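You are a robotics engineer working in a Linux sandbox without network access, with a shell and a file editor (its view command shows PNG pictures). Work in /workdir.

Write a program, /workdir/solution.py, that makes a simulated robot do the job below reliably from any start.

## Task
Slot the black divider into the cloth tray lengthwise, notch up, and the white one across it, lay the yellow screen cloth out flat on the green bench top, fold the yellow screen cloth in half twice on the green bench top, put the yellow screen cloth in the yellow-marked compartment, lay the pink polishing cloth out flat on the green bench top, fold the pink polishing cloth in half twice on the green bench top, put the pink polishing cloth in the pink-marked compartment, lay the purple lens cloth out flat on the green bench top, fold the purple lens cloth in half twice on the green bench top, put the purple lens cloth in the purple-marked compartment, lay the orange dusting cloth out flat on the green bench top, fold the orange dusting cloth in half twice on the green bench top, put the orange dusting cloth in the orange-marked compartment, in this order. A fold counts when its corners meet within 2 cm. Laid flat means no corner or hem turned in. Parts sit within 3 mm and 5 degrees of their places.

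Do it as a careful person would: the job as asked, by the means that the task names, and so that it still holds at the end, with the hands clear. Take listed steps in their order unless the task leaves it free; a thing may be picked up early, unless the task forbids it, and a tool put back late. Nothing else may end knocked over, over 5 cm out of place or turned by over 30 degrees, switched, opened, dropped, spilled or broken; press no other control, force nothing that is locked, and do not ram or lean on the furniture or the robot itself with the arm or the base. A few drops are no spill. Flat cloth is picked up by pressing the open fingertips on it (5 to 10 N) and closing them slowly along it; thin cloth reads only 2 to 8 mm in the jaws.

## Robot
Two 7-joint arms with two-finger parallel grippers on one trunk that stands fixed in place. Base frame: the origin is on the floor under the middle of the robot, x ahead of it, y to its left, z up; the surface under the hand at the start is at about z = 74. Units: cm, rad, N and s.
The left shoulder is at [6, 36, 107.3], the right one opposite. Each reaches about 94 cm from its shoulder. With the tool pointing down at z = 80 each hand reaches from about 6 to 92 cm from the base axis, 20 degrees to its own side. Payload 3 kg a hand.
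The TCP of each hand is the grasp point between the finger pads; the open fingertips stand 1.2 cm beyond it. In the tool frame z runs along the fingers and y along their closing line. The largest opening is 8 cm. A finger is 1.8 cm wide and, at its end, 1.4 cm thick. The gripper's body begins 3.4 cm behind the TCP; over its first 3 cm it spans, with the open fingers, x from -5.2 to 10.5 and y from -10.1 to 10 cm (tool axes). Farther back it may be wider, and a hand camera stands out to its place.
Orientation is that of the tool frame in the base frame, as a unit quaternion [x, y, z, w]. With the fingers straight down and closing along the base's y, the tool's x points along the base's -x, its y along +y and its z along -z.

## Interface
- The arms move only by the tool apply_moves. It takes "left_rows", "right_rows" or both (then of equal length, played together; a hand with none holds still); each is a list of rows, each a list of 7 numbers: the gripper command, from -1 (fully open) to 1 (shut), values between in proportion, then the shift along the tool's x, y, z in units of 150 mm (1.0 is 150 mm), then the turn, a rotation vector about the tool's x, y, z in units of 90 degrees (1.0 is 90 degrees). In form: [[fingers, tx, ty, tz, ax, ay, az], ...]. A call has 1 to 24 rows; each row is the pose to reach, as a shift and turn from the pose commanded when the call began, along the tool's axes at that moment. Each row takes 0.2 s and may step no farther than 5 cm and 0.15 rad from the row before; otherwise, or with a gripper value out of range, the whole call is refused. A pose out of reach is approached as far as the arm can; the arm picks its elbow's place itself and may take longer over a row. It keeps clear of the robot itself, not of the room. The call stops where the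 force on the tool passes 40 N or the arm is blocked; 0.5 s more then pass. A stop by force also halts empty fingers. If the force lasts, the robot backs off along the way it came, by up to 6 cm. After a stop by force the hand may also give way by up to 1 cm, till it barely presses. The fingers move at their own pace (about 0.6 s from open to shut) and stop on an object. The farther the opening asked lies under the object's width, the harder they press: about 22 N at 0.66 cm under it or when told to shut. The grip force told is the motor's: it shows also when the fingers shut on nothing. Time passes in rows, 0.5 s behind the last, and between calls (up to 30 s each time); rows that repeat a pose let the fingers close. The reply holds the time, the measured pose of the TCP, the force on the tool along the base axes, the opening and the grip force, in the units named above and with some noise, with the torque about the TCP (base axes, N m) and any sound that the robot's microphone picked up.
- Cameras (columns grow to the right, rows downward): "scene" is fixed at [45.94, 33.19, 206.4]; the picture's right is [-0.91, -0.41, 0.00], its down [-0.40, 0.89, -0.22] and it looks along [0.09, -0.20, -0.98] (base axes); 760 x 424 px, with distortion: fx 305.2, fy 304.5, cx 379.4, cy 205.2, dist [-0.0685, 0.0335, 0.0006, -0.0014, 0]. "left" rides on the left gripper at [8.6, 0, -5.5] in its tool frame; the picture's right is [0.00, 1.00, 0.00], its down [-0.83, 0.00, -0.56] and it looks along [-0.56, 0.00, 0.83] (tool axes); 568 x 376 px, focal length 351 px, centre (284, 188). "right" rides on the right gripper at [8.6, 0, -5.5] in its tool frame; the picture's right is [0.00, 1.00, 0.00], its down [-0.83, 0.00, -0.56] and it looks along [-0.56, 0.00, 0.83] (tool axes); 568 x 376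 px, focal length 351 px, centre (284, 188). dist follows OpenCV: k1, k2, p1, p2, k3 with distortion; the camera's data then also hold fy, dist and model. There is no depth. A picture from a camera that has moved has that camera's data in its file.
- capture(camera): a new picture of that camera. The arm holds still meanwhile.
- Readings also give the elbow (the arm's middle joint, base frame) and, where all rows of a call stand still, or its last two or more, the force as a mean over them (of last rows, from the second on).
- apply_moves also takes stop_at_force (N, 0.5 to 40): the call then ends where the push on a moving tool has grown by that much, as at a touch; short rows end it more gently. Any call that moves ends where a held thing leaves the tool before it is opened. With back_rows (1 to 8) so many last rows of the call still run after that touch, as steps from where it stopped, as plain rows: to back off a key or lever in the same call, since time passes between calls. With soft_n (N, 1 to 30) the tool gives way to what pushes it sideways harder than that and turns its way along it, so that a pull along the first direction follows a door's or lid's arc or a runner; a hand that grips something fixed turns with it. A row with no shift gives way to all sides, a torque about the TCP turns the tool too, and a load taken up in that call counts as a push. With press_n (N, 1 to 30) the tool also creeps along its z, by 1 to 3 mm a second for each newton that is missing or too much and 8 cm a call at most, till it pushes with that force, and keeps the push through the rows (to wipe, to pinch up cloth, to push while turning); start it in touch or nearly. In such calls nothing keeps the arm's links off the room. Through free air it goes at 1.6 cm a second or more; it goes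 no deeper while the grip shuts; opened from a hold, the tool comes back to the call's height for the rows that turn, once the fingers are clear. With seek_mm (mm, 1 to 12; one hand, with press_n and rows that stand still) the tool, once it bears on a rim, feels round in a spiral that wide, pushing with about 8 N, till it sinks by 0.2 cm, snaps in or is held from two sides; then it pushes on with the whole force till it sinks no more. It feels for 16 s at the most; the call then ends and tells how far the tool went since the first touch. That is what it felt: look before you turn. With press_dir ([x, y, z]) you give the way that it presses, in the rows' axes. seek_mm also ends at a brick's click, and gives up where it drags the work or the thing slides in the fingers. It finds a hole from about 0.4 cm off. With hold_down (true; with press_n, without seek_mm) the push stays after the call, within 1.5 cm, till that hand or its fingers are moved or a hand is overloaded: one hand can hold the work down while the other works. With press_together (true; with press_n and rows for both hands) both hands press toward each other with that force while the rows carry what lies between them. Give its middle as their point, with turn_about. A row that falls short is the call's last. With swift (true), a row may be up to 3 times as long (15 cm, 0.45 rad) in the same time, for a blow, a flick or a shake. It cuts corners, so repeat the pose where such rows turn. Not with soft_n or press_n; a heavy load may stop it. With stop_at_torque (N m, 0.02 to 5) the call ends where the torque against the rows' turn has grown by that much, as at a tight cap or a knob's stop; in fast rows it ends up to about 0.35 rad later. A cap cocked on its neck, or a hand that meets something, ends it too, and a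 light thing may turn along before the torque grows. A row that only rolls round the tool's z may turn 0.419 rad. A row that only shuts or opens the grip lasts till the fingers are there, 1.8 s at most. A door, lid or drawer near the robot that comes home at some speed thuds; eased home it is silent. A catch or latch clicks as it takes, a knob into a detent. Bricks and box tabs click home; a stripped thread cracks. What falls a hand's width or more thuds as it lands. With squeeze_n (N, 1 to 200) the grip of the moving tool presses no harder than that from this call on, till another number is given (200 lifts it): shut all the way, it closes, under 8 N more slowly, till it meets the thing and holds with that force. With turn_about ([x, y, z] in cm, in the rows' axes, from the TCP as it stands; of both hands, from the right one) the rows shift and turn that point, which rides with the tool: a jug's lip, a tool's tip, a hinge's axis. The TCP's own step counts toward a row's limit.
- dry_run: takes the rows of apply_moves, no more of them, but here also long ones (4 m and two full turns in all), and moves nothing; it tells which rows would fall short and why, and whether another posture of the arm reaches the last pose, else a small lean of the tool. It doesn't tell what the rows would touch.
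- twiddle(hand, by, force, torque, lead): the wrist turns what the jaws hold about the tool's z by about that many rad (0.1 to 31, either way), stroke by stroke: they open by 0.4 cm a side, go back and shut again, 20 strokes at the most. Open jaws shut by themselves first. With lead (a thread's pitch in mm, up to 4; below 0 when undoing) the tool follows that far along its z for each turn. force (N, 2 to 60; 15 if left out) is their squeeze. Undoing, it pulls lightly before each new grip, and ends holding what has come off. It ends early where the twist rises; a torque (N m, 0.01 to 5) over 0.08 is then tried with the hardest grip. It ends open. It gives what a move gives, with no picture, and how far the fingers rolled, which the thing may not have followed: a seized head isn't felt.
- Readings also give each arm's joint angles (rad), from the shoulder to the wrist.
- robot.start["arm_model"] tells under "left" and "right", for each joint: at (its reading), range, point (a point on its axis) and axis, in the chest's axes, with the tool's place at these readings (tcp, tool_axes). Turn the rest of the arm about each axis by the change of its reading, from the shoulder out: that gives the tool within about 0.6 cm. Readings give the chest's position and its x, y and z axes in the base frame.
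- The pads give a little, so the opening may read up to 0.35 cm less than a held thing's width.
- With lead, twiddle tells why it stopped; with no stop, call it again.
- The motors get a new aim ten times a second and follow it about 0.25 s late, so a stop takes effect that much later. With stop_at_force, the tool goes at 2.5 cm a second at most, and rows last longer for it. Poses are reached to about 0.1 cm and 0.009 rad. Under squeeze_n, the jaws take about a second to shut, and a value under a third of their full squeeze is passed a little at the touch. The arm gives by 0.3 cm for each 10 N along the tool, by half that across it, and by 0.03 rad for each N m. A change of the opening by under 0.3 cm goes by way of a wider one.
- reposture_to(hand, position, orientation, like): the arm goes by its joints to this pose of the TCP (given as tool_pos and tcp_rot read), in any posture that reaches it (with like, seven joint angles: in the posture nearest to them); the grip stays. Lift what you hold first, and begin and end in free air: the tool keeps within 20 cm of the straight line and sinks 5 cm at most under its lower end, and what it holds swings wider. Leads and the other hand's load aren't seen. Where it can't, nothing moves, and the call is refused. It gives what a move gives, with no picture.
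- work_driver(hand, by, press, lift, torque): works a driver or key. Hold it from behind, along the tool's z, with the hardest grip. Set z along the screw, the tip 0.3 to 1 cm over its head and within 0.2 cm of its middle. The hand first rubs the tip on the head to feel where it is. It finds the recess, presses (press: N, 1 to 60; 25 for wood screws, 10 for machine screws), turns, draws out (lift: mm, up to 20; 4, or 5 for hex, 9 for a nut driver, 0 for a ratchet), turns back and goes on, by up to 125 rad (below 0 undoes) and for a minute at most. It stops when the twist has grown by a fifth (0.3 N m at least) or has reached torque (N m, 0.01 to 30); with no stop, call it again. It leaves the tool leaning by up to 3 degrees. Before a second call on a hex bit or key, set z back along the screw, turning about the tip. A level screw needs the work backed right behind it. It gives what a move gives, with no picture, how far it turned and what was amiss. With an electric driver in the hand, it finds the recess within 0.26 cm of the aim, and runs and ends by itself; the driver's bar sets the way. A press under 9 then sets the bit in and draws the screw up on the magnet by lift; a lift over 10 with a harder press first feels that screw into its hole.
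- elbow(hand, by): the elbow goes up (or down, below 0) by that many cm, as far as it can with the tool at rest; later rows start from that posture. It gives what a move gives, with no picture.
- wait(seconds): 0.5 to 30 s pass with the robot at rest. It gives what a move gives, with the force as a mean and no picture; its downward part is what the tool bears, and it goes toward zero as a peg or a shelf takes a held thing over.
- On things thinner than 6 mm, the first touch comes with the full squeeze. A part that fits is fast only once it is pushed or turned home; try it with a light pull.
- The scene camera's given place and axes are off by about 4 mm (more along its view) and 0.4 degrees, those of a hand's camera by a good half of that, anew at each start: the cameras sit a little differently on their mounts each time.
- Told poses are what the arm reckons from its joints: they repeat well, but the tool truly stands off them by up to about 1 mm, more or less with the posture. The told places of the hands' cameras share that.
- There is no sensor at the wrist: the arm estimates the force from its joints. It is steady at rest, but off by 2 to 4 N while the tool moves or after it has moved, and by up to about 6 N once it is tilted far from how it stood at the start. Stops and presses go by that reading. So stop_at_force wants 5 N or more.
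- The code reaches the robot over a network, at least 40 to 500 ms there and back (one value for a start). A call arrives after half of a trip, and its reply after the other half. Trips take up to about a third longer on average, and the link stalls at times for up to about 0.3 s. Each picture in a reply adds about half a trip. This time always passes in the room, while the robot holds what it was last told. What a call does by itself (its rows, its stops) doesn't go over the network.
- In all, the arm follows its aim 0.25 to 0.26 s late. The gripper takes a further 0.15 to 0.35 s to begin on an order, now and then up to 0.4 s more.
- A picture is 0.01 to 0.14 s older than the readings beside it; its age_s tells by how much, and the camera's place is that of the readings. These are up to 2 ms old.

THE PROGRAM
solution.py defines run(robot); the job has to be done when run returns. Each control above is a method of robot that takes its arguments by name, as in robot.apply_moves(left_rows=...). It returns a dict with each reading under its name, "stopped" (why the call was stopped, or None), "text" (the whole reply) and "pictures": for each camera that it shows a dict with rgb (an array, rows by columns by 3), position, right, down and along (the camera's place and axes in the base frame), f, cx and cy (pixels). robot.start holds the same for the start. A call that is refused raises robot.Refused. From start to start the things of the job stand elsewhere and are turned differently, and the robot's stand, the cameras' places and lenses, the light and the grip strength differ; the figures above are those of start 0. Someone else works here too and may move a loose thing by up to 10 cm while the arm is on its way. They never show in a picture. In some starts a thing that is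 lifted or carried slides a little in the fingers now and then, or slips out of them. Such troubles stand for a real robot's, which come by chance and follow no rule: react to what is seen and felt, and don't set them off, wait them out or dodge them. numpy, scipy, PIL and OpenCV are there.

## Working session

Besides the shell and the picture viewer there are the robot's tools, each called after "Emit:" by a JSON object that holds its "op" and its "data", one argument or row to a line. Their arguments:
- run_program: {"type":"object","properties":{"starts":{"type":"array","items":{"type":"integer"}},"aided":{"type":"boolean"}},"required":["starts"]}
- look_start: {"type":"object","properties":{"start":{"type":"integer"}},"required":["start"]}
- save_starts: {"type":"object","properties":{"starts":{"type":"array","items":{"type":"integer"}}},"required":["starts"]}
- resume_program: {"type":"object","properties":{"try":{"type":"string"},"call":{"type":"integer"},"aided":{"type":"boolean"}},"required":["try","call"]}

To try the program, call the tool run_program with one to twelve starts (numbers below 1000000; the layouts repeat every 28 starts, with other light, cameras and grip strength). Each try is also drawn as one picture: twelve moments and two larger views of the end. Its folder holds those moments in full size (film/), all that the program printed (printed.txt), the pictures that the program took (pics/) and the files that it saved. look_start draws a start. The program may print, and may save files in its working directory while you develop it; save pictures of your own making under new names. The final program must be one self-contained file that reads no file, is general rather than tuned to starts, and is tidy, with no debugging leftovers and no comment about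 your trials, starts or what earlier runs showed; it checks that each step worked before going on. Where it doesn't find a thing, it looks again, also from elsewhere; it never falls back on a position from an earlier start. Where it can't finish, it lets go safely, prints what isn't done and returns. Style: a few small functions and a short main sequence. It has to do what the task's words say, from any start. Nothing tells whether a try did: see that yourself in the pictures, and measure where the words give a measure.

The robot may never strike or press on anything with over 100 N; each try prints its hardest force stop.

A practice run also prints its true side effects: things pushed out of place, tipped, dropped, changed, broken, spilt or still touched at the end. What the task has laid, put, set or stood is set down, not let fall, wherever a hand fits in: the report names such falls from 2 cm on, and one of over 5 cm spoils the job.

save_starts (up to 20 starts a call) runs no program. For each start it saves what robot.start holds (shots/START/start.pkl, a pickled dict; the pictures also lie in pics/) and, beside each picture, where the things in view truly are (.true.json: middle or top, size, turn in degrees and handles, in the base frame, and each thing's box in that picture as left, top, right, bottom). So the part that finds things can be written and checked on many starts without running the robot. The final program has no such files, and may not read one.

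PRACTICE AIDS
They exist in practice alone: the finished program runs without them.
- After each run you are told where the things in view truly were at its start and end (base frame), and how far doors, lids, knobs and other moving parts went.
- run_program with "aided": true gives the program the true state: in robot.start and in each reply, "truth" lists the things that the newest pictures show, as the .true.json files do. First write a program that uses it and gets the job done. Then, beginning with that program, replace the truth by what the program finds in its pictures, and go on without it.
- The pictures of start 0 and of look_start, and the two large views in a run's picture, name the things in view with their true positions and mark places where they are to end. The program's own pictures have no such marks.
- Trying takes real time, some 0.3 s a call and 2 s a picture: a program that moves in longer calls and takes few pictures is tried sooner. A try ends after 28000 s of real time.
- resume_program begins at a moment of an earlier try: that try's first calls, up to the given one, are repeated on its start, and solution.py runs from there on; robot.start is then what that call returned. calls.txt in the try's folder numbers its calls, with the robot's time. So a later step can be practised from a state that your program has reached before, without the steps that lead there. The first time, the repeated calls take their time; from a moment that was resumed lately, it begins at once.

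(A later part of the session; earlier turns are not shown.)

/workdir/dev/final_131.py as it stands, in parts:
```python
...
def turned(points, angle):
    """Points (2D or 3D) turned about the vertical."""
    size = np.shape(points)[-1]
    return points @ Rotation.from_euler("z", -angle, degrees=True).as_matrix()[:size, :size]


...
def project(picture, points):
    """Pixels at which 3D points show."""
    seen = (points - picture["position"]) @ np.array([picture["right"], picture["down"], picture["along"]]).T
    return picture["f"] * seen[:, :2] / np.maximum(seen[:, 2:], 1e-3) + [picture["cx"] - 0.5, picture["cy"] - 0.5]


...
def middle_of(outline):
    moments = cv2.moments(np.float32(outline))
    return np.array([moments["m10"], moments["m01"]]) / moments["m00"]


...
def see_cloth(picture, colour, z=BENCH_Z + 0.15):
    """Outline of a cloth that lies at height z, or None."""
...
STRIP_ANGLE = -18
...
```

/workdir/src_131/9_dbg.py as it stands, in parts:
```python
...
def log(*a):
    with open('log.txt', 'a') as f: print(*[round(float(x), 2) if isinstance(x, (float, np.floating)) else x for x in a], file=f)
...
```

View /workdir/runs/132_start280/film.png

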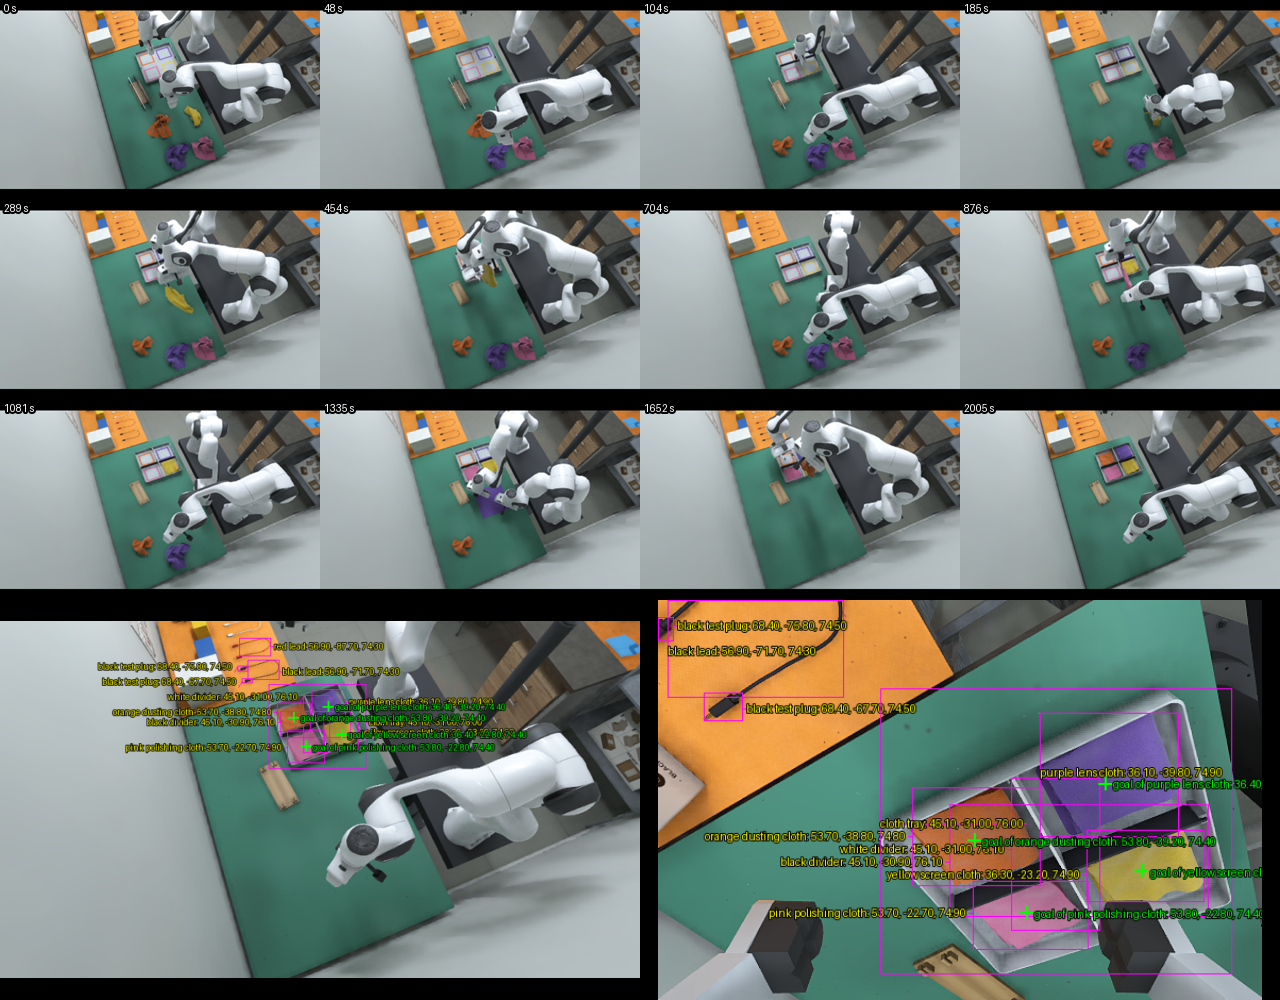

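```bash
cd /workdir; awk '/skew/{c++} c==2' runs/132_start291/log.txt | head -70 | cut -c1-190; ls dev | tr '\n' ' '
```

```text
   skew -0.23
   pinch 759.4 0 [75.42, 75.43] [(4.3, 0.2), (1.7, 0.24)]
   grips 0.2 34.1 [  5.6 -10.3   3.7] 0.24 34.2 [ 1.9 10.   4. ]
   grips 0.2 34.2 [ 5.6 -0.7 12.1] 0.24 34.2 [5.5 2.3 9.4]
   corners doubled [[19.5, -0.4, 76.7], [42.3, -9.4, 78.3], [42.4, -5.8, 77.1], [19.9, 1.2, 76.5]]
   elbow 785.6 1.5 left [0.257, -0.07, -0.215] [0.04, -0.068, -0.002] 0.05 None
   elbow 787.1 1.6 right [1.103, 0.267, -0.29] [0.728, 0.26, 0.12] 0.07 None
 survey pink f1 t 788.7 area 306 (0.52, 75.4) [ 0.2  0.5 25.  25.  25.  25.1]
   rumples 0.09
  shape [12.5  25.13 12.21 24.54] blunt 0.42 ragged 0.32
   tip at [21.45  8.2 ]
   rel strip [[-0.2, -0.0, 0.1], [-0.1, 0.4, 0.4], [-25.1, 0.0, 0.1], [-25.2, -0.0, -0.1]] 25.1
   scoop 804.0 {'right': (74.06, 0.2)}
   grips 0.2 34.4 [ 0.5 -0.   0.5]
   rel missed [[-3.8, 0.2, 0.4], [-4.4, 0.4, 1.9], [-25.0, -0.1, 0.2], [-25.2, -0.0, 0.0]] 21.4
   iron 817.8 {'right': (74.24, [-2.9, -0.3, 2.8])} None
   elbow 823.5 0.9 right [0.689, 0.302, 0.171] [0.689, 0.302, 0.171] 0.0 None
 survey pink f1 t 824.4 area 307 (0.52, 75.3) [ 0.3  0.3 24.5 24.7 24.7 25. ]
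   rumples 0.09
  shape [12.53 24.95 12.21 24.72] blunt 0.41 ragged 0.32
   rel strip [[-0.4, 0.5, 0.1], [-0.1, 0.4, 0.3], [-24.9, -0.0, 0.2], [-25.1, 0.0, 0.0]] 25.0
   scoop 839.0 {'right': (74.07, 0.22)}
   grips 0.22 34.0 [ 0.3 -0.   0.2]
   beyond -0.1 -0.1
   rel scooped [[-4.8, 0.6, 2.0], [-4.7, 0.6, 2.3], [-24.9, -0.0, 0.2], [-25.1, 0.0, 0.0]] 20.5
   rel back [[-1.8, 0.8, 2.3], [-1.9, 0.6, 2.5], [-24.9, -0.0, 0.2], [-25.1, 0.0, 0.0]] 23.4
   pinch 850.1 0 [75.45] [(4.2, 0.22)]
   rel pinched [[-1.8, -10.4, 2.3], [-1.8, -10.5, 2.5], [-24.7, -11.0, 0.2], [-24.9, -11.1, -0.1]] 23.3
   grips 0.22 10.3 [-10.   -1.2   0.2] 0.22 33.9 [0.3 0.1 0.2]
   end moved [0.4, -0.0]
   grips 0.22 10.6 [-10.    1.7   4.9] 0.24 34.0 [0.2 0.  0.2]
   rel land [[3.3, 0.7, 1.5], [3.2, 0.5, 1.8], [0.1, 0.4, 0.2], [0.1, 0.2, 0.0]] 3.7
   rel opened [[1.4, 0.8, 1.0], [1.0, 0.9, 1.0], [0.1, 0.4, 0.1], [0.1, 0.2, -0.1]] 1.8
   iron 872.0 {'right': (74.49, [0.2, -1.0, 2.3])} None
   rel ironed [[0.7, 0.8, 0.9], [0.7, 0.9, 0.7], [0.1, 0.4, 0.1], [0.1, 0.2, -0.1]] 1.3
   iron 882.5 {'right': (74.32, [0.9, 1.1, 5.2])} None
   rel ironed [[0.2, 0.6, 0.9], [0.3, 0.6, 0.7], [0.0, 0.4, 0.1], [0.1, 0.2, -0.1]] 1.1
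   elbow 887.8 2.1 left [-0.902, -0.112, 0.918] [-0.216, -0.07, 0.251] 0.06 None
   elbow 889.9 1.3 right [0.555, 0.248, 0.417] [0.757, 0.232, 0.197] 0.1 None
 survey pink f2 t 891.2 area 153 (0.26, 76.6) [0.3 0.3 0.7 0.8 0.9 1.1]
   rumples 0.14
   pat [-0.1, -0.5, 7.4]
   pat [-2.5, 1.1, 5.2]
   elbow 907.2 1.0 right [0.745, 0.241, 0.218] [0.745, 0.241, 0.218] 0.01 None
 survey pink f2 t 908.2 area 156 (0.27, 75.5) [0.2 0.5 0.9 0.9 1.  1. ]
   rumples 0.09
   rel folded [[0.7, 0.1, 0.8], [0.5, 0.6, 0.8], [0.0, 0.3, 0.1], [0.2, 0.2, 0.0]] 1.0
  shape [12.42 12.49 12.61 12.45] blunt 0.24 ragged 0.29
   marks {'pink': array([ 53.45, -22.98]), 'purple': array([ 36.22, -39.38]), 'orange': array([ 53.54, -39.3 ])}
   elbow 915.1 0.9 right [0.714, 0.234, 0.25] [0.782, 0.23, 0.176] 0.04 None
 survey pink f2 t 916.0 area 156 (0.27, 75.5) [0.2 0.5 0.9 0.9 1.  1. ]
   rumples 0.09
   rel pushed [[0.5, -0.3, 0.8], [0.6, 0.1, 0.8], [0.1, 0.3, 0.1], [0.1, 0.1, 0.0]] 1.0
   overhang 1.57
   rel brushed [[-0.7, -0.4, 2.1], [-0.6, 0.0, 2.0], [-0.8, 0.2, 2.0], [-0.9, 0.1, 1.8]] 0.6
    tips 0.44 [[0.2, -0.1, -1.1], [-0.3, -0.0, -0.7], [-0.3, 0.1, -0.8], [0.0, 0.1, -0.4]]
   beyond 0.0 0.0
    up 0.42 [[0.3, -0.1, -1.1], [-0.2, -0.0, -0.7], [-0.3, 0.1, -0.8], [0.1, 0.1, -0.4]]
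   grips 0.42 24.2 [ 0.1  0.1 -0.4]
   elbow 943.6 1.4 right [0.108, 0.113, 0.22] [0.323, 0.112, 0.002] 0.03 None
   rel drape [[4.1, 0.6, 3.9], [4.1, 0.1, 3.5], [4.2, -0.4, 3.6], [4.3, -0.2, 3.3]] 1.0
   rel let go [[7.5, 0.7, 1.9], [7.5, -0.0, 1.4], [7.7, -0.6, 0.7], [7.4, -0.4, 0.5]] 1.8
   elbow 961.6 1.4 right [-0.04, 0.271, 0.278] [0.208, 0.262, 0.005] 0.07 None
 survey pink in t 963.0 area 172 (0.27, 75.8) [0.5 0.6 0.6 0.7 1.1 1.2]
   rumples 0.08
   rel stowed [[7.7, 0.6, 1.0], [7.5, -0.1, 1.0], [7.7, -0.6, 0.7], [7.4, -0.4, 0.5]] 1.2
  shape [12.64 13.5  13.09 13.55] blunt 1.17 ragged 0.99
DONE pink 963.0 left 2989.56
   elbow 965.9 1.6 right [-0.052, -0.319, -0.485] [-0.492, -0.281, -0.066] 0.01 None
   pinch 979.3 0 [76.52] [(1.8, 0.16)]
ab.py acc.py airlays.py base0.py bite.py both.sh build.sh cam.py cl0.py cl1.py cl2.py clear.py clf.py clf2.py clf3.py cling.py cloth_tow.py e1.py e2.py e3.py e4.py e5.py ed.py f2.py f2m.py feat.py final.py final_131.py fk.py flatfail.py flow.sh gather.py grid.sh hemstat.py kin.py last.sh lastn.sh ld.py m1.py m132.py m2.py m3.py m4.py m5.py m6.py m7.py m8.py m9.py mks.py mock.py mont.py old_tray.py ovl.py p1.py par.py q1.py r10.py r11.py r12.py r13.py r14.py r15.py r16.py r17.py r18.py r19.py r2.py r20.py r3.py r4.py r5.py r6.py r7.py r8.py r9.py reg.py s132.py setup32.py setup57.py setupR.py shear.py showclose.py showcorn.py showhang.py showrec.py src_old stage.py stops.sh sum.sh t1.py t2.py t9.py tab.json touch.py tr.py trial.py two.sh v.sh vis0.py x.py x3.py zoom.py zoomrec.py 
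```

```bash
cd /workdir; cat > dev/a132.py <<'EOF'
import re,glob,sys,json,numpy as np
np.set_printoptions(precision=2,suppress=True,linewidth=230)
R=[]
for f in sorted(sum([glob.glob(f'/workdir/runs/{n}_*/log.txt') for n in sys.argv[1:]],[])):
    d={}; L=open(f).read().split('\n')
    for i,l in enumerate(L):
        if 'skew' in l: d=dict(f=f.split('/')[3],skew=float(l.split()[1]),miss=0)
        if 'tip at' in l:
            d['tip']=np.array(re.search(r'\[(.*?)\]',l)[1].split(),float); d['s1']=np.array(re.search(r'\[(.*?)\]',L[i-1])[1].split(),float); d['b1']=float(re.search(r'blunt (\S+)',L[i-1])[1])
        if 'end moved' in l: d['moved']=np.array(json.loads(l[l.find('['):]))
        if l.strip().startswith('pinch'): d['lw']=float(re.findall(r', (\S+?)\)',l)[0]); d['np']=d.get('np',0)+1
        m=re.match(r'\s+rel (\w+) (\[.*\]) (\S+)',l)
        if m:
            k=m[1]+('2' if m[1]=='ironed' and 'ironed' in d else ''); d[k]=np.array(json.loads(m[2])); d['g'+k]=float(m[3])
            if k=='missed': d['miss']+=1
            if k=='folded' and 'shape' in L[i+1]:
                s=np.array(re.search(r'\[(.*?)\]',L[i+1])[1].split(),float); b,r=map(float,re.search(r'blunt (\S+) ragged (\S+)',L[i+1]).groups())
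                d['ms']=max(b,r,*0.6*abs(np.sort(s)-[12.4,12.4,12.9,12.9])); d['s2']=s; d['t']=float(re.search(r' t (\S+)',L[i-2])[1]); d['col']=L[i-2].split()[1]; R.append(d)
if __name__=='__main__':
  for k in ('land','opened','ironed','ironed2','folded'):
    D=np.array([d[k][:2].mean(0)-d[k][2:].mean(0) for d in R]); print(k,'mean',D.mean(0),'med',np.median(D,0),'sd',D.std(0))
  for d in sorted(R,key=lambda d:d['ms']):
    o=lambda k:(d[k][:2].mean(0)-d[k][2:].mean(0))[:2].round(1)
    print('%.2f g%.1f'%(d['ms'],d['gfolded']),d['f'][-3:],'%4d'%d['t'],'tip',d['tip'].round(1),'lw',d['lw'],d['np'],'mv',d['moved'],'land',o('land'),'op',o('opened'),'i1',o('ironed'),'i2',o('ironed2'),'f',o('folded'),'top',(d['folded'][0]-d['folded'][1])[:2],'bot',(d['folded'][2]-d['folded'][3])[:2])
EOF
python3 dev/a132.py 132
```

```text
land mean [3.23 0.24 1.62] med [3.2  0.12 1.68] sd [0.42 0.58 0.46]
opened mean [0.9  0.18 0.43] med [1.23 0.03 0.5 ] sd [1.06 0.74 0.65]
ironed mean [0.25 0.19 0.27] med [0.57 0.   0.4 ] sd [1.14 0.82 0.65]
ironed2 mean [-0.   -0.04  0.17] med [ 0.42 -0.22  0.35] sd [1.15 0.79 0.79]
folded mean [-0.04 -0.    0.14] med [ 0.38 -0.12  0.35] sd [1.13 0.81 0.82]
0.27 g1.2 280 1516 tip [22.3  8.6] lw 0.48 3 mv [ 0.3 -0. ] land [3.3 0.2] op [1.7 0.3] i1 [1.2 0.2] i2 [1.  0.1] f [0.8 0.1] top [-0.1  0. ] bot [-0.2  0. ]
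0.29 g1.3 280 1945 tip [22.4  8.4] lw 0.24 2 mv [ 0.8 -0. ] land [ 3.7 -0.3] op [ 1.2 -0.1] i1 [0.5 0. ] i2 [ 0.1 -0.2] f [-0.2 -0. ] top [ 1.2 -0.4] bot [-0.2 -0.1]
0.29 g1.0 291  908 tip [21.4  8.2] lw 0.16 3 mv [ 0.4 -0. ] land [3.2 0.3] op [1.1 0.6] i1 [0.6 0.6] i2 [0.2 0.3] f [0.5 0.1] top [ 0.2 -0.5] bot [-0.2  0.1]
0.30 g1.5 286  546 tip [21.6  8.4] lw 0.25 3 mv [ 0.7 -0. ] land [3.3 0.8] op [1.4 0.8] i1 [1.  0.9] i2 [0.8 0.4] f [0.8 0.4] top [0.2 0.4] bot [-0.7  0.3]
0.31 g1.1 286 1645 tip [21.8  8.4] lw 0.62 3 mv [ 0.5 -0. ] land [3.2 0.5] op [1.1 0.6] i1 [0.8 0.2] i2 [0.5 0. ] f [ 0.7 -0. ] top [-0.3  0.4] bot [-0.5  0.3]
0.32 g1.1 303 1666 tip [21.9 11.7] lw 0.65 3 mv [ 0.2 -0. ] land [3.1 0. ] op [1.4 0. ] i1 [ 1. -0.] i2 [ 0.4 -0.2] f [ 0.5 -0.3] top [ 0.  -0.1] bot [-0.8  0.1]
0.38 g1.0 303  825 tip [22.  11.6] lw 0.24 3 mv [ 0.7 -0. ] land [3.2 0.8] op [1.4 0.5] i1 [1.  0.4] i2 [0.5 0.2] f [0.3 0.2] top [-0.2 -0.5] bot [-0.2  0.4]
0.38 g1.4 284 2523 tip [21.9  8.5] lw 0.21 2 mv [ 0.7 -0. ] land [ 3.3 -0.2] op [ 1.2 -0.3] i1 [0.2 0. ] i2 [-0.2 -0.5] f [-0.3 -0.3] top [ 1.  -0.1] bot [ 0.2 -0.2]
0.41 g1.0 289 1473 tip [21.8  8.4] lw 0.89 3 mv [ 0.4 -0.1] land [3.2 0.2] op [1.4 0.1] i1 [ 1. -0.] i2 [ 1.1 -0.4] f [ 0.6 -0.2] top [ 0.3 -0.2] bot [ 0.2 -0.2]
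0.47 g1.6 289 2634 tip [21.7  8.2] lw 0.22 2 mv [ 0.2 -0. ] land [3.1 0. ] op [ 1.3 -0.1] i1 [ 0.8 -0. ] i2 [ 0.7 -0.2] f [ 0.4 -0. ] top [ 0.1 -0.2] bot [-1.5  0.5]
0.49 g1.2 291 2267 tip [21.3  8.7] lw 0.34 3 mv [ 1.1 -0.1] land [3.5 0. ] op [ 1. -0.] i1 [0.5 0. ] i2 [ 0.2 -0.2] f [ 0.2 -0.2] top [0.2 0. ] bot [-0.5  0.1]
0.52 g1.5 282  979 tip [21.9  8.5] lw 0.26 4 mv [ 1.  -0.4] land [3.  0.6] op [-0.2  0.4] i1 [-0.8  0.3] i2 [-1.1  0.1] f [-0.8  0.1] top [-1.2  0.3] bot [0.2 0. ]
0.52 g1.9 282 1476 tip [22.   8.5] lw 0.96 3 mv [ 0.3 -0. ] land [3.3 0. ] op [ 1.5 -0.2] i1 [ 0.9 -0.2] i2 [ 0.8 -0.4] f [ 1.  -0.5] top [ 0.1 -0.3] bot [-1.3  0.3]
0.57 g2.3 287 2453 tip [21.2  8.3] lw 0.2 2 mv [ 1.  -0.4] land [ 3.5 -0.2] op [ 1.5 -0.6] i1 [ 0.6 -0.6] i2 [ 0.5 -0.8] f [ 0.6 -0.6] top [ 1.5 -0.4] bot [-1.2  0.2]
0.59 g1.6 283 2465 tip [22.   8.5] lw 0.31 2 mv [ 1.4 -0. ] land [3.  0.6] op [1.6 0.6] i1 [-0.7  0.8] i2 [-1.2  0.4] f [-1.2  0.4] top [-0.3 -0.1] bot [-0.4  0. ]
0.60 g1.6 283 1436 tip [21.8  8.6] lw 0.81 5 mv [ 1.1 -0.4] land [2.9 0.4] op [0.7 0.4] i1 [-0.1  0.5] i2 [-0.2  0.2] f [0.  0.3] top [ 1.3 -0.5] bot [-0.3 -0.2]
0.65 g1.5 289 2253 tip [21.6  8.5] lw 0.67 3 mv [ 0.9 -0.2] land [2.8 0.6] op [0.2 0.8] i1 [-0.2  0.8] i2 [-0.4  0.6] f [-0.5  0.8] top [ 0.8 -0.2] bot [ 0.4 -0.5]
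0.65 g1.5 280 1103 tip [22.4  8.7] lw 0.24 3 mv [ 0.4 -0. ] land [3.9 0.2] op [1.1 0.1] i1 [0.1 0.2] i2 [-0.2  0.2] f [-0.2  0.1] top [ 1.2 -0.5] bot [-1.   0.5]
0.68 g3.3 288 1959 tip [21.9  8.5] lw 0.22 6 mv [ 1.7 -0.3] land [3.5 1.6] op [-0.5  0.8] i1 [-0.8  0.2] i2 [-1.6  0.4] f [-1.8  0.4] top [-1.4  0.7] bot [-1.2  0.1]
0.70 g1.6 288  875 tip [21.9  8.2] lw 0.22 3 mv [ 0.8 -0. ] land [ 4.  -0.2] op [ 1.2 -0.2] i1 [ 0.3 -0.1] i2 [ 0.  -0.4] f [ 0.  -0.4] top [ 1.4 -0.7] bot [-1.   0.1]
0.72 g1.6 284 1605 tip [21.9  8.4] lw 0.31 3 mv [ 0.3 -0. ] land [3.  0.1] op [ 1.8 -0.3] i1 [ 1.4 -0.4] i2 [ 1.2 -0.5] f [ 1.  -0.6] top [ 0.3 -0.3] bot [-0.4  0.2]
0.72 g0.6 285 1508 tip [21.8  8.6] lw 0.23 4 mv [0.7 0. ] land [2.6 0.6] op [1.1 0.4] i1 [0.5 0.4] i2 [0.5 0.3] f [0.2 0.1] top [-0.4 -0.1] bot [-0.3  0. ]
0.73 g1.7 285 2637 tip [21.9  8.5] lw 0.23 2 mv [ 0.7 -0. ] land [3.2 0.5] op [ 2.4 -0.2] i1 [ 1.6 -0.6] i2 [ 1.4 -0.8] f [ 1.  -0.8] top [0.  0.2] bot [ 0.1 -0.1]
0.73 g2.1 303 1225 tip [21.8 11.8] lw 0.24 3 mv [ 0.2 -0. ] land [2.6 0.1] op [0.3 0.1] i1 [-0.4  0.4] i2 [-0.4 -0.1] f [-0.8  0.5] top [ 1.7 -0.7] bot [0.1 0.3]
0.76 g1.8 280  717 tip [22.1  8.5] lw 0.84 3 mv [ 1.2 -0.1] land [ 4.  -0.4] op [ 2.6 -0.7] i1 [ 1.4 -0.6] i2 [ 1.2 -0.8] f [ 1.2 -0.8] top [-0.1 -0.2] bot [-0.7  0.1]
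0.78 g1.4 281 1694 tip [21.5  8.2] lw 0.22 3 mv [ 0.5 -0. ] land [ 3.6 -0.3] op [ 1.7 -0.2] i1 [ 1.4 -0.2] i2 [ 1.  -0.4] f [ 0.9 -0.4] top [0. 0.] bot [-0.8  0.5]
0.78 g2.9 285  924 tip [21.8  8.6] lw 0.23 5 mv [ 1.1 -0. ] land [3.1 0.8] op [-0.5  1.2] i1 [-1.2  1.2] i2 [-1.4  1. ] f [-1.5  1.1] top [1.7 1. ] bot [-0.5  0.6]
0.78 g1.4 289 1856 tip [21.7  8.4] lw 0.26 3 mv [ 0.7 -0.3] land [3.1 0.2] op [ 1.4 -0.2] i1 [ 0.7 -0.2] i2 [ 0.5 -0.2] f [ 0.4 -0.2] top [ 1. -1.] bot [-0.3 -0.2]
0.83 g2.5 282 1885 tip [22.   8.5] lw 0.23 3 mv [ 1.5 -1.2] land [3.6 0.5] op [1.4 0.1] i1 [0.7 0.3] i2 [ 0.7 -0. ] f [0.7 0. ] top [ 1.9 -0.5] bot [ 1.  -2.1]
0.86 g1.3 281  831 tip [21.6  8.4] lw 0.22 3 mv [ 0.4 -0. ] land [3.2 0. ] op [0.3 0.9] i1 [-0.4  0.8] i2 [-0.8  0.6] f [-0.6  0.8] top [ 0.7 -0.1] bot [-0.2  0.2]
0.86 g2.3 286 2037 tip [21.6  8.4] lw 0.39 3 mv [ 0.6 -0. ] land [ 3.8 -0.4] op [ 1.6 -0.1] i1 [ 1.1 -0.1] i2 [ 1.  -0.4] f [ 0.8 -0.4] top [ 0.5 -0.2] bot [-1.2  0.7]
0.88 g1.6 283  450 tip [21.9  8.5] lw 0.78 4 mv [ 0.3 -0. ] land [ 3.6 -0.2] op [ 1.6 -0.6] i1 [ 0.8 -0.5] i2 [ 0.6 -0.6] f [ 0.6 -0.6] top [-0.2 -0.4] bot [-1.3  0.2]
0.88 g1.8 283 1063 tip [21.9  8.5] lw 0.25 4 mv [ 0.8 -0. ] land [3.2 0.5] op [1.4 0.2] i1 [ 1.  -0.2] i2 [ 0.8 -0.6] f [ 0.8 -0.6] top [-0.2  0.6] bot [-1.   0.5]
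0.91 g2.0 284  664 tip [22.1  8.4] lw 1.09 3 mv [ 0.4 -0. ] land [ 3.  -0.1] op [ 0.4 -0.1] i1 [-0.6 -0.3] i2 [-0.6 -0.5] f [-0.8 -0.3] top [ 1.2 -0.5] bot [0.5 0.1]
0.91 g2.7 287  939 tip [21.1  8.1] lw 0.21 3 mv [ 1.4 -0.2] land [2.3 0.4] op [-0.9  0.4] i1 [-1.6  0.5] i2 [-2.   0.4] f [-2.2  0.4] top [-0.1 -0.2] bot [ 0.2 -0.2]
0.97 g2.6 283 1790 tip [22.   8.8] lw 0.45 4 mv [ 2.7 -1.4] land [2.7 2.4] op [-0.2 -0.3] i1 [-1.2 -0.1] i2 [-1.2 -0.3] f [-1.  -0.5] top [-0.7 -1.6] bot [ 0.3 -0.5]
0.98 g1.7 288 2413 tip [21.9  8.4] lw 0.25 2 mv [ 0.7 -0. ] land [ 3.9 -0.5] op [ 2.  -0.5] i1 [ 1.5 -0.6] i2 [ 1.2 -0.7] f [ 1.2 -0.8] top [-0.2 -0.2] bot [-0.3  0.1]
0.99 g2.4 291  457 tip [21.5  8.4] lw 0.24 3 mv [ 0.4 -0. ] land [ 3.9 -0.8] op [ 1.3 -0.6] i1 [ 0.8 -0.8] i2 [ 0.5 -1.1] f [ 0.6 -1. ] top [ 0.8 -0.1] bot [-1.4  0.9]
1.00 g1.6 291 2648 tip [21.5  8.6] lw 0.26 2 mv [ 0.4 -0. ] land [3.6 0.1] op [ 2.1 -0.5] i1 [ 1.5 -0.9] i2 [ 1.1 -1. ] f [ 1.  -0.8] top [0.1 0.2] bot [-0.2  0.3]
1.05 g2.4 281 2141 tip [21.5  8.6] lw 0.2 4 mv [ 0.7 -0. ] land [3.  0.2] op [-0.4  0.1] i1 [-0.8  0.2] i2 [-1.2  0. ] f [-1.3  0.1] top [-0.1  1.1] bot [-0.1  0.1]
1.06 g3.6 286 2469 tip [21.8  8.5] lw 0.22 3 mv [ 1.2 -0.1] land [2.8 1.5] op [-1.1  1.7] i1 [-2.5  2.1] i2 [-2.6  1.8] f [-2.5  1.7] top [ 0.  -0.7] bot [ 0.  -0.1]
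1.06 g2.2 303  501 tip [22.  11.7] lw 0.21 3 mv [ 1.4 -0.9] land [3.2 0.6] op [0.8 0.8] i1 [0.2 0.9] i2 [0.1 0.5] f [0.4 0.2] top [ 1.9 -0.8] bot [ 0.9 -1.7]
1.07 g1.9 283 2164 tip [21.8  8.6] lw 0.22 3 mv [ 0.4 -0. ] land [ 3.3 -0.6] op [ 2.  -0.8] i1 [ 1.3 -0.8] i2 [ 1.2 -0.9] f [ 1.1 -0.9] top [ 0.4 -0.2] bot [-0.6  0.2]
1.08 g3.0 291 1279 tip [21.2  8.3] lw 0.8 3 mv [ 1.1 -0.1] land [ 4.  -0.5] op [ 1.8 -0.5] i1 [ 1.2 -0.5] i2 [ 0.8 -0.4] f [ 0.8 -0.4] top [ 1.  -0.5] bot [ 1.3 -1. ]
1.10 g1.7 291 1948 tip [21.3  8.5] lw 0.8 3 mv [ 0.9 -0. ] land [ 3.3 -0.1] op [0.8 0.8] i1 [-0.   0.8] i2 [-0.5  0.6] f [-0.4  0.6] top [ 0.9 -0.6] bot [0. 0.]
1.15 g1.2 289 1075 tip [21.6  8.2] lw 0.22 3 mv [ 0.5 -0. ] land [ 3. -0.] op [ 1.2 -0. ] i1 [0.6 0. ] i2 [ 0.4 -0.3] f [ 0.4 -0.3] top [ 0.9 -0.1] bot [ 0.3 -0.3]
1.17 g3.5 287 2131 tip [21.3  8. ] lw 0.23 3 mv [ 1.8 -0.2] land [2.6 1.2] op [-0.7  0.8] i1 [-1.8  1. ] i2 [-2.2  0.8] f [-2.2  0.8] top [ 0.9 -0.6] bot [-0.5  0.1]
1.24 g5.3 287 1616 tip [21.6  7.8] lw 0.57 4 mv [ 1.9 -1.3] land [3. 1.] op [-1.2  1.8] i1 [-2.   2.2] i2 [-2.6  1.4] f [-2.3  1.6] top [-0.6 -2.2] bot [ 1.2 -2.4]
1.27 g1.7 284 1084 tip [22.2  8.4] lw 0.81 3 mv [ 0.6 -0.4] land [ 3.4 -0.2] op [ 2.  -0.5] i1 [ 1.3 -0.6] i2 [ 1.2 -0.9] f [ 1.2 -0.9] top [ 0.  -0.2] bot [-0.2  0.2]
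1.28 g2.1 291 1611 tip [21.3  8.6] lw 0.2 4 mv [ 1.2 -0.2] land [ 4.  -0.6] op [ 2.2 -1.2] i1 [ 2.1 -1. ] i2 [ 1.5 -1.2] f [ 1.  -1.2] top [-0.3 -0.3] bot [-1.   0.1]
1.30 g3.6 289  508 tip [21.9  8.3] lw 0.22 3 mv [ 1.5 -0.6] land [3.2 0.1] op [0.  1.1] i1 [-1.8  1.5] i2 [-2.2  1.2] f [-2.4  1.3] top [ 0.9 -0.4] bot [-0.1 -0.4]
1.31 g1.6 282 2320 tip [21.8  8.6] lw 0.21 3 mv [ 0.9 -0. ] land [3.4 0.4] op [ 1.4 -0.9] i1 [ 0.8 -1. ] i2 [ 0.5 -1.2] f [ 0.4 -1. ] top [-0.8  0. ] bot [-0.5  0.4]
1.34 g3.9 303 2025 tip [22.3 12.1] lw 0.86 3 mv [ 1.  -0.1] land [2.3 0.1] op [ 0.7 -0.1] i1 [ 0.2 -0.2] i2 [ 0.  -0.6] f [-0.1 -0.7] top [0.  0.7] bot [-3.9  0.5]
1.37 g2.5 281 1197 tip [21.4  8.5] lw 0.81 4 mv [ 0.4 -0. ] land [ 3.6 -0.6] op [ 2. -1.] i1 [ 1.7 -1. ] i2 [ 1.4 -1. ] f [ 1.2 -1. ] top [0.4 0. ] bot [-1.2  0.5]
1.42 g2.5 284 1987 tip [21.9  8.4] lw 0.65 4 mv [ 0.9 -0.4] land [2.6 0.8] op [-0.5  1.2] i1 [-0.9  1.4] i2 [-1.1  1.1] f [-1.2  1.5] top [0.6 0.2] bot [ 0.6 -0.1]
1.49 g3.6 285 2212 tip [21.1  9.1] lw 0.32 3 mv [ 1.3 -0.2] land [ 3.5 -0.2] op [ 2.2 -0.7] i1 [ 2.1 -1. ] i2 [ 2.1 -1.3] f [ 2.2 -1.5] top [ 1.  -0.8] bot [-0.6  0.2]
1.52 g4.5 303 2340 tip [21.7 11.8] lw 0.3 3 mv [ 1.1 -0. ] land [2.9 0.7] op [-1.6  2.8] i1 [-1.6  2.7] i2 [-2.   2.7] f [-1.9  2.7] top [-0.2 -1.1] bot [-0.2 -0.4]
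1.75 g5.8 287  530 tip [21.1  8.2] lw 0.22 5 mv [ 1.8 -0.3] land [2.8 0.1] op [-2.1  1.3] i1 [-2.5  1.9] i2 [-2.   1.8] f [-2.   1.8] top [-1.5 -1.4] bot [ 0.1 -0.1]
```

```bash
cd /workdir; cat > dev/v132.py <<'EOF'
import sys,pickle; sys.argv=['x','132']; __name__='x'
exec(open('/workdir/dev/a132.py').read()); exec(open('/workdir/dev/final_131.py').read())
def load(f):
    out=[]
    with open(f,'rb') as h:
        while True:
            try: out.append(pickle.load(h))
            except EOFError: return out
recs={f:load(f'/workdir/runs/{f}/rec.pkl') for f in {d['f'] for d in R}}
def pic(r): return dict(r['pic'],rgb=cv2.imdecode(r['pic']['rgb'],1))
for d in R:
    rs=recs[d['f']]; i=[k for k,r in enumerate(rs) if abs(r['t']-d['t'])<.05][0]
    d['rec']=rs[i]; d['pre']=rs[i-1]; d['f1']=rs[i-2]; d['in']=rs[i+2] if i+2<len(rs) and rs[i+2]['tag']=='in' else None
pickle.dump(R,open('/tmp/R132.pkl','wb'))
def tile(d,key='rec',S=9):
    r=d[key]; p=pic(r); z=74.3; o=see_cloth(p,r['col'],z); c=middle_of(o); n=17*S
    g=turned((np.mgrid[0:n,0:n].reshape(2,-1).T-n/2)/-S,STRIP_ANGLE)+c
    px=np.float32(project(p,np.column_stack([g,np.full(len(g),z)]))).reshape(n,n,2)
    im=cv2.remap(p['rgb'],px,None,cv2.INTER_LINEAR)[...,::-1].copy(); im=np.clip(im*(120/im.mean()),0,255).astype(np.uint8)
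    cv2.putText(im,'%.2f g%.1f/%.1f'%(d['ms'],d['gfolded'],d.get('gstowed',0)),(2,11),0,.42,(255,255,255),1); return im
T=[tile(d) for d in sorted(R,key=lambda d:d['ms'])]; T+=[T[0]*0]*(-len(T)%10)
cv2.imwrite('/workdir/view/f2_132.png',np.vstack([np.hstack(T[i:i+10]) for i in range(0,len(T),10)]))
EOF
python3 dev/v132.py
```

```text
(no output)
```

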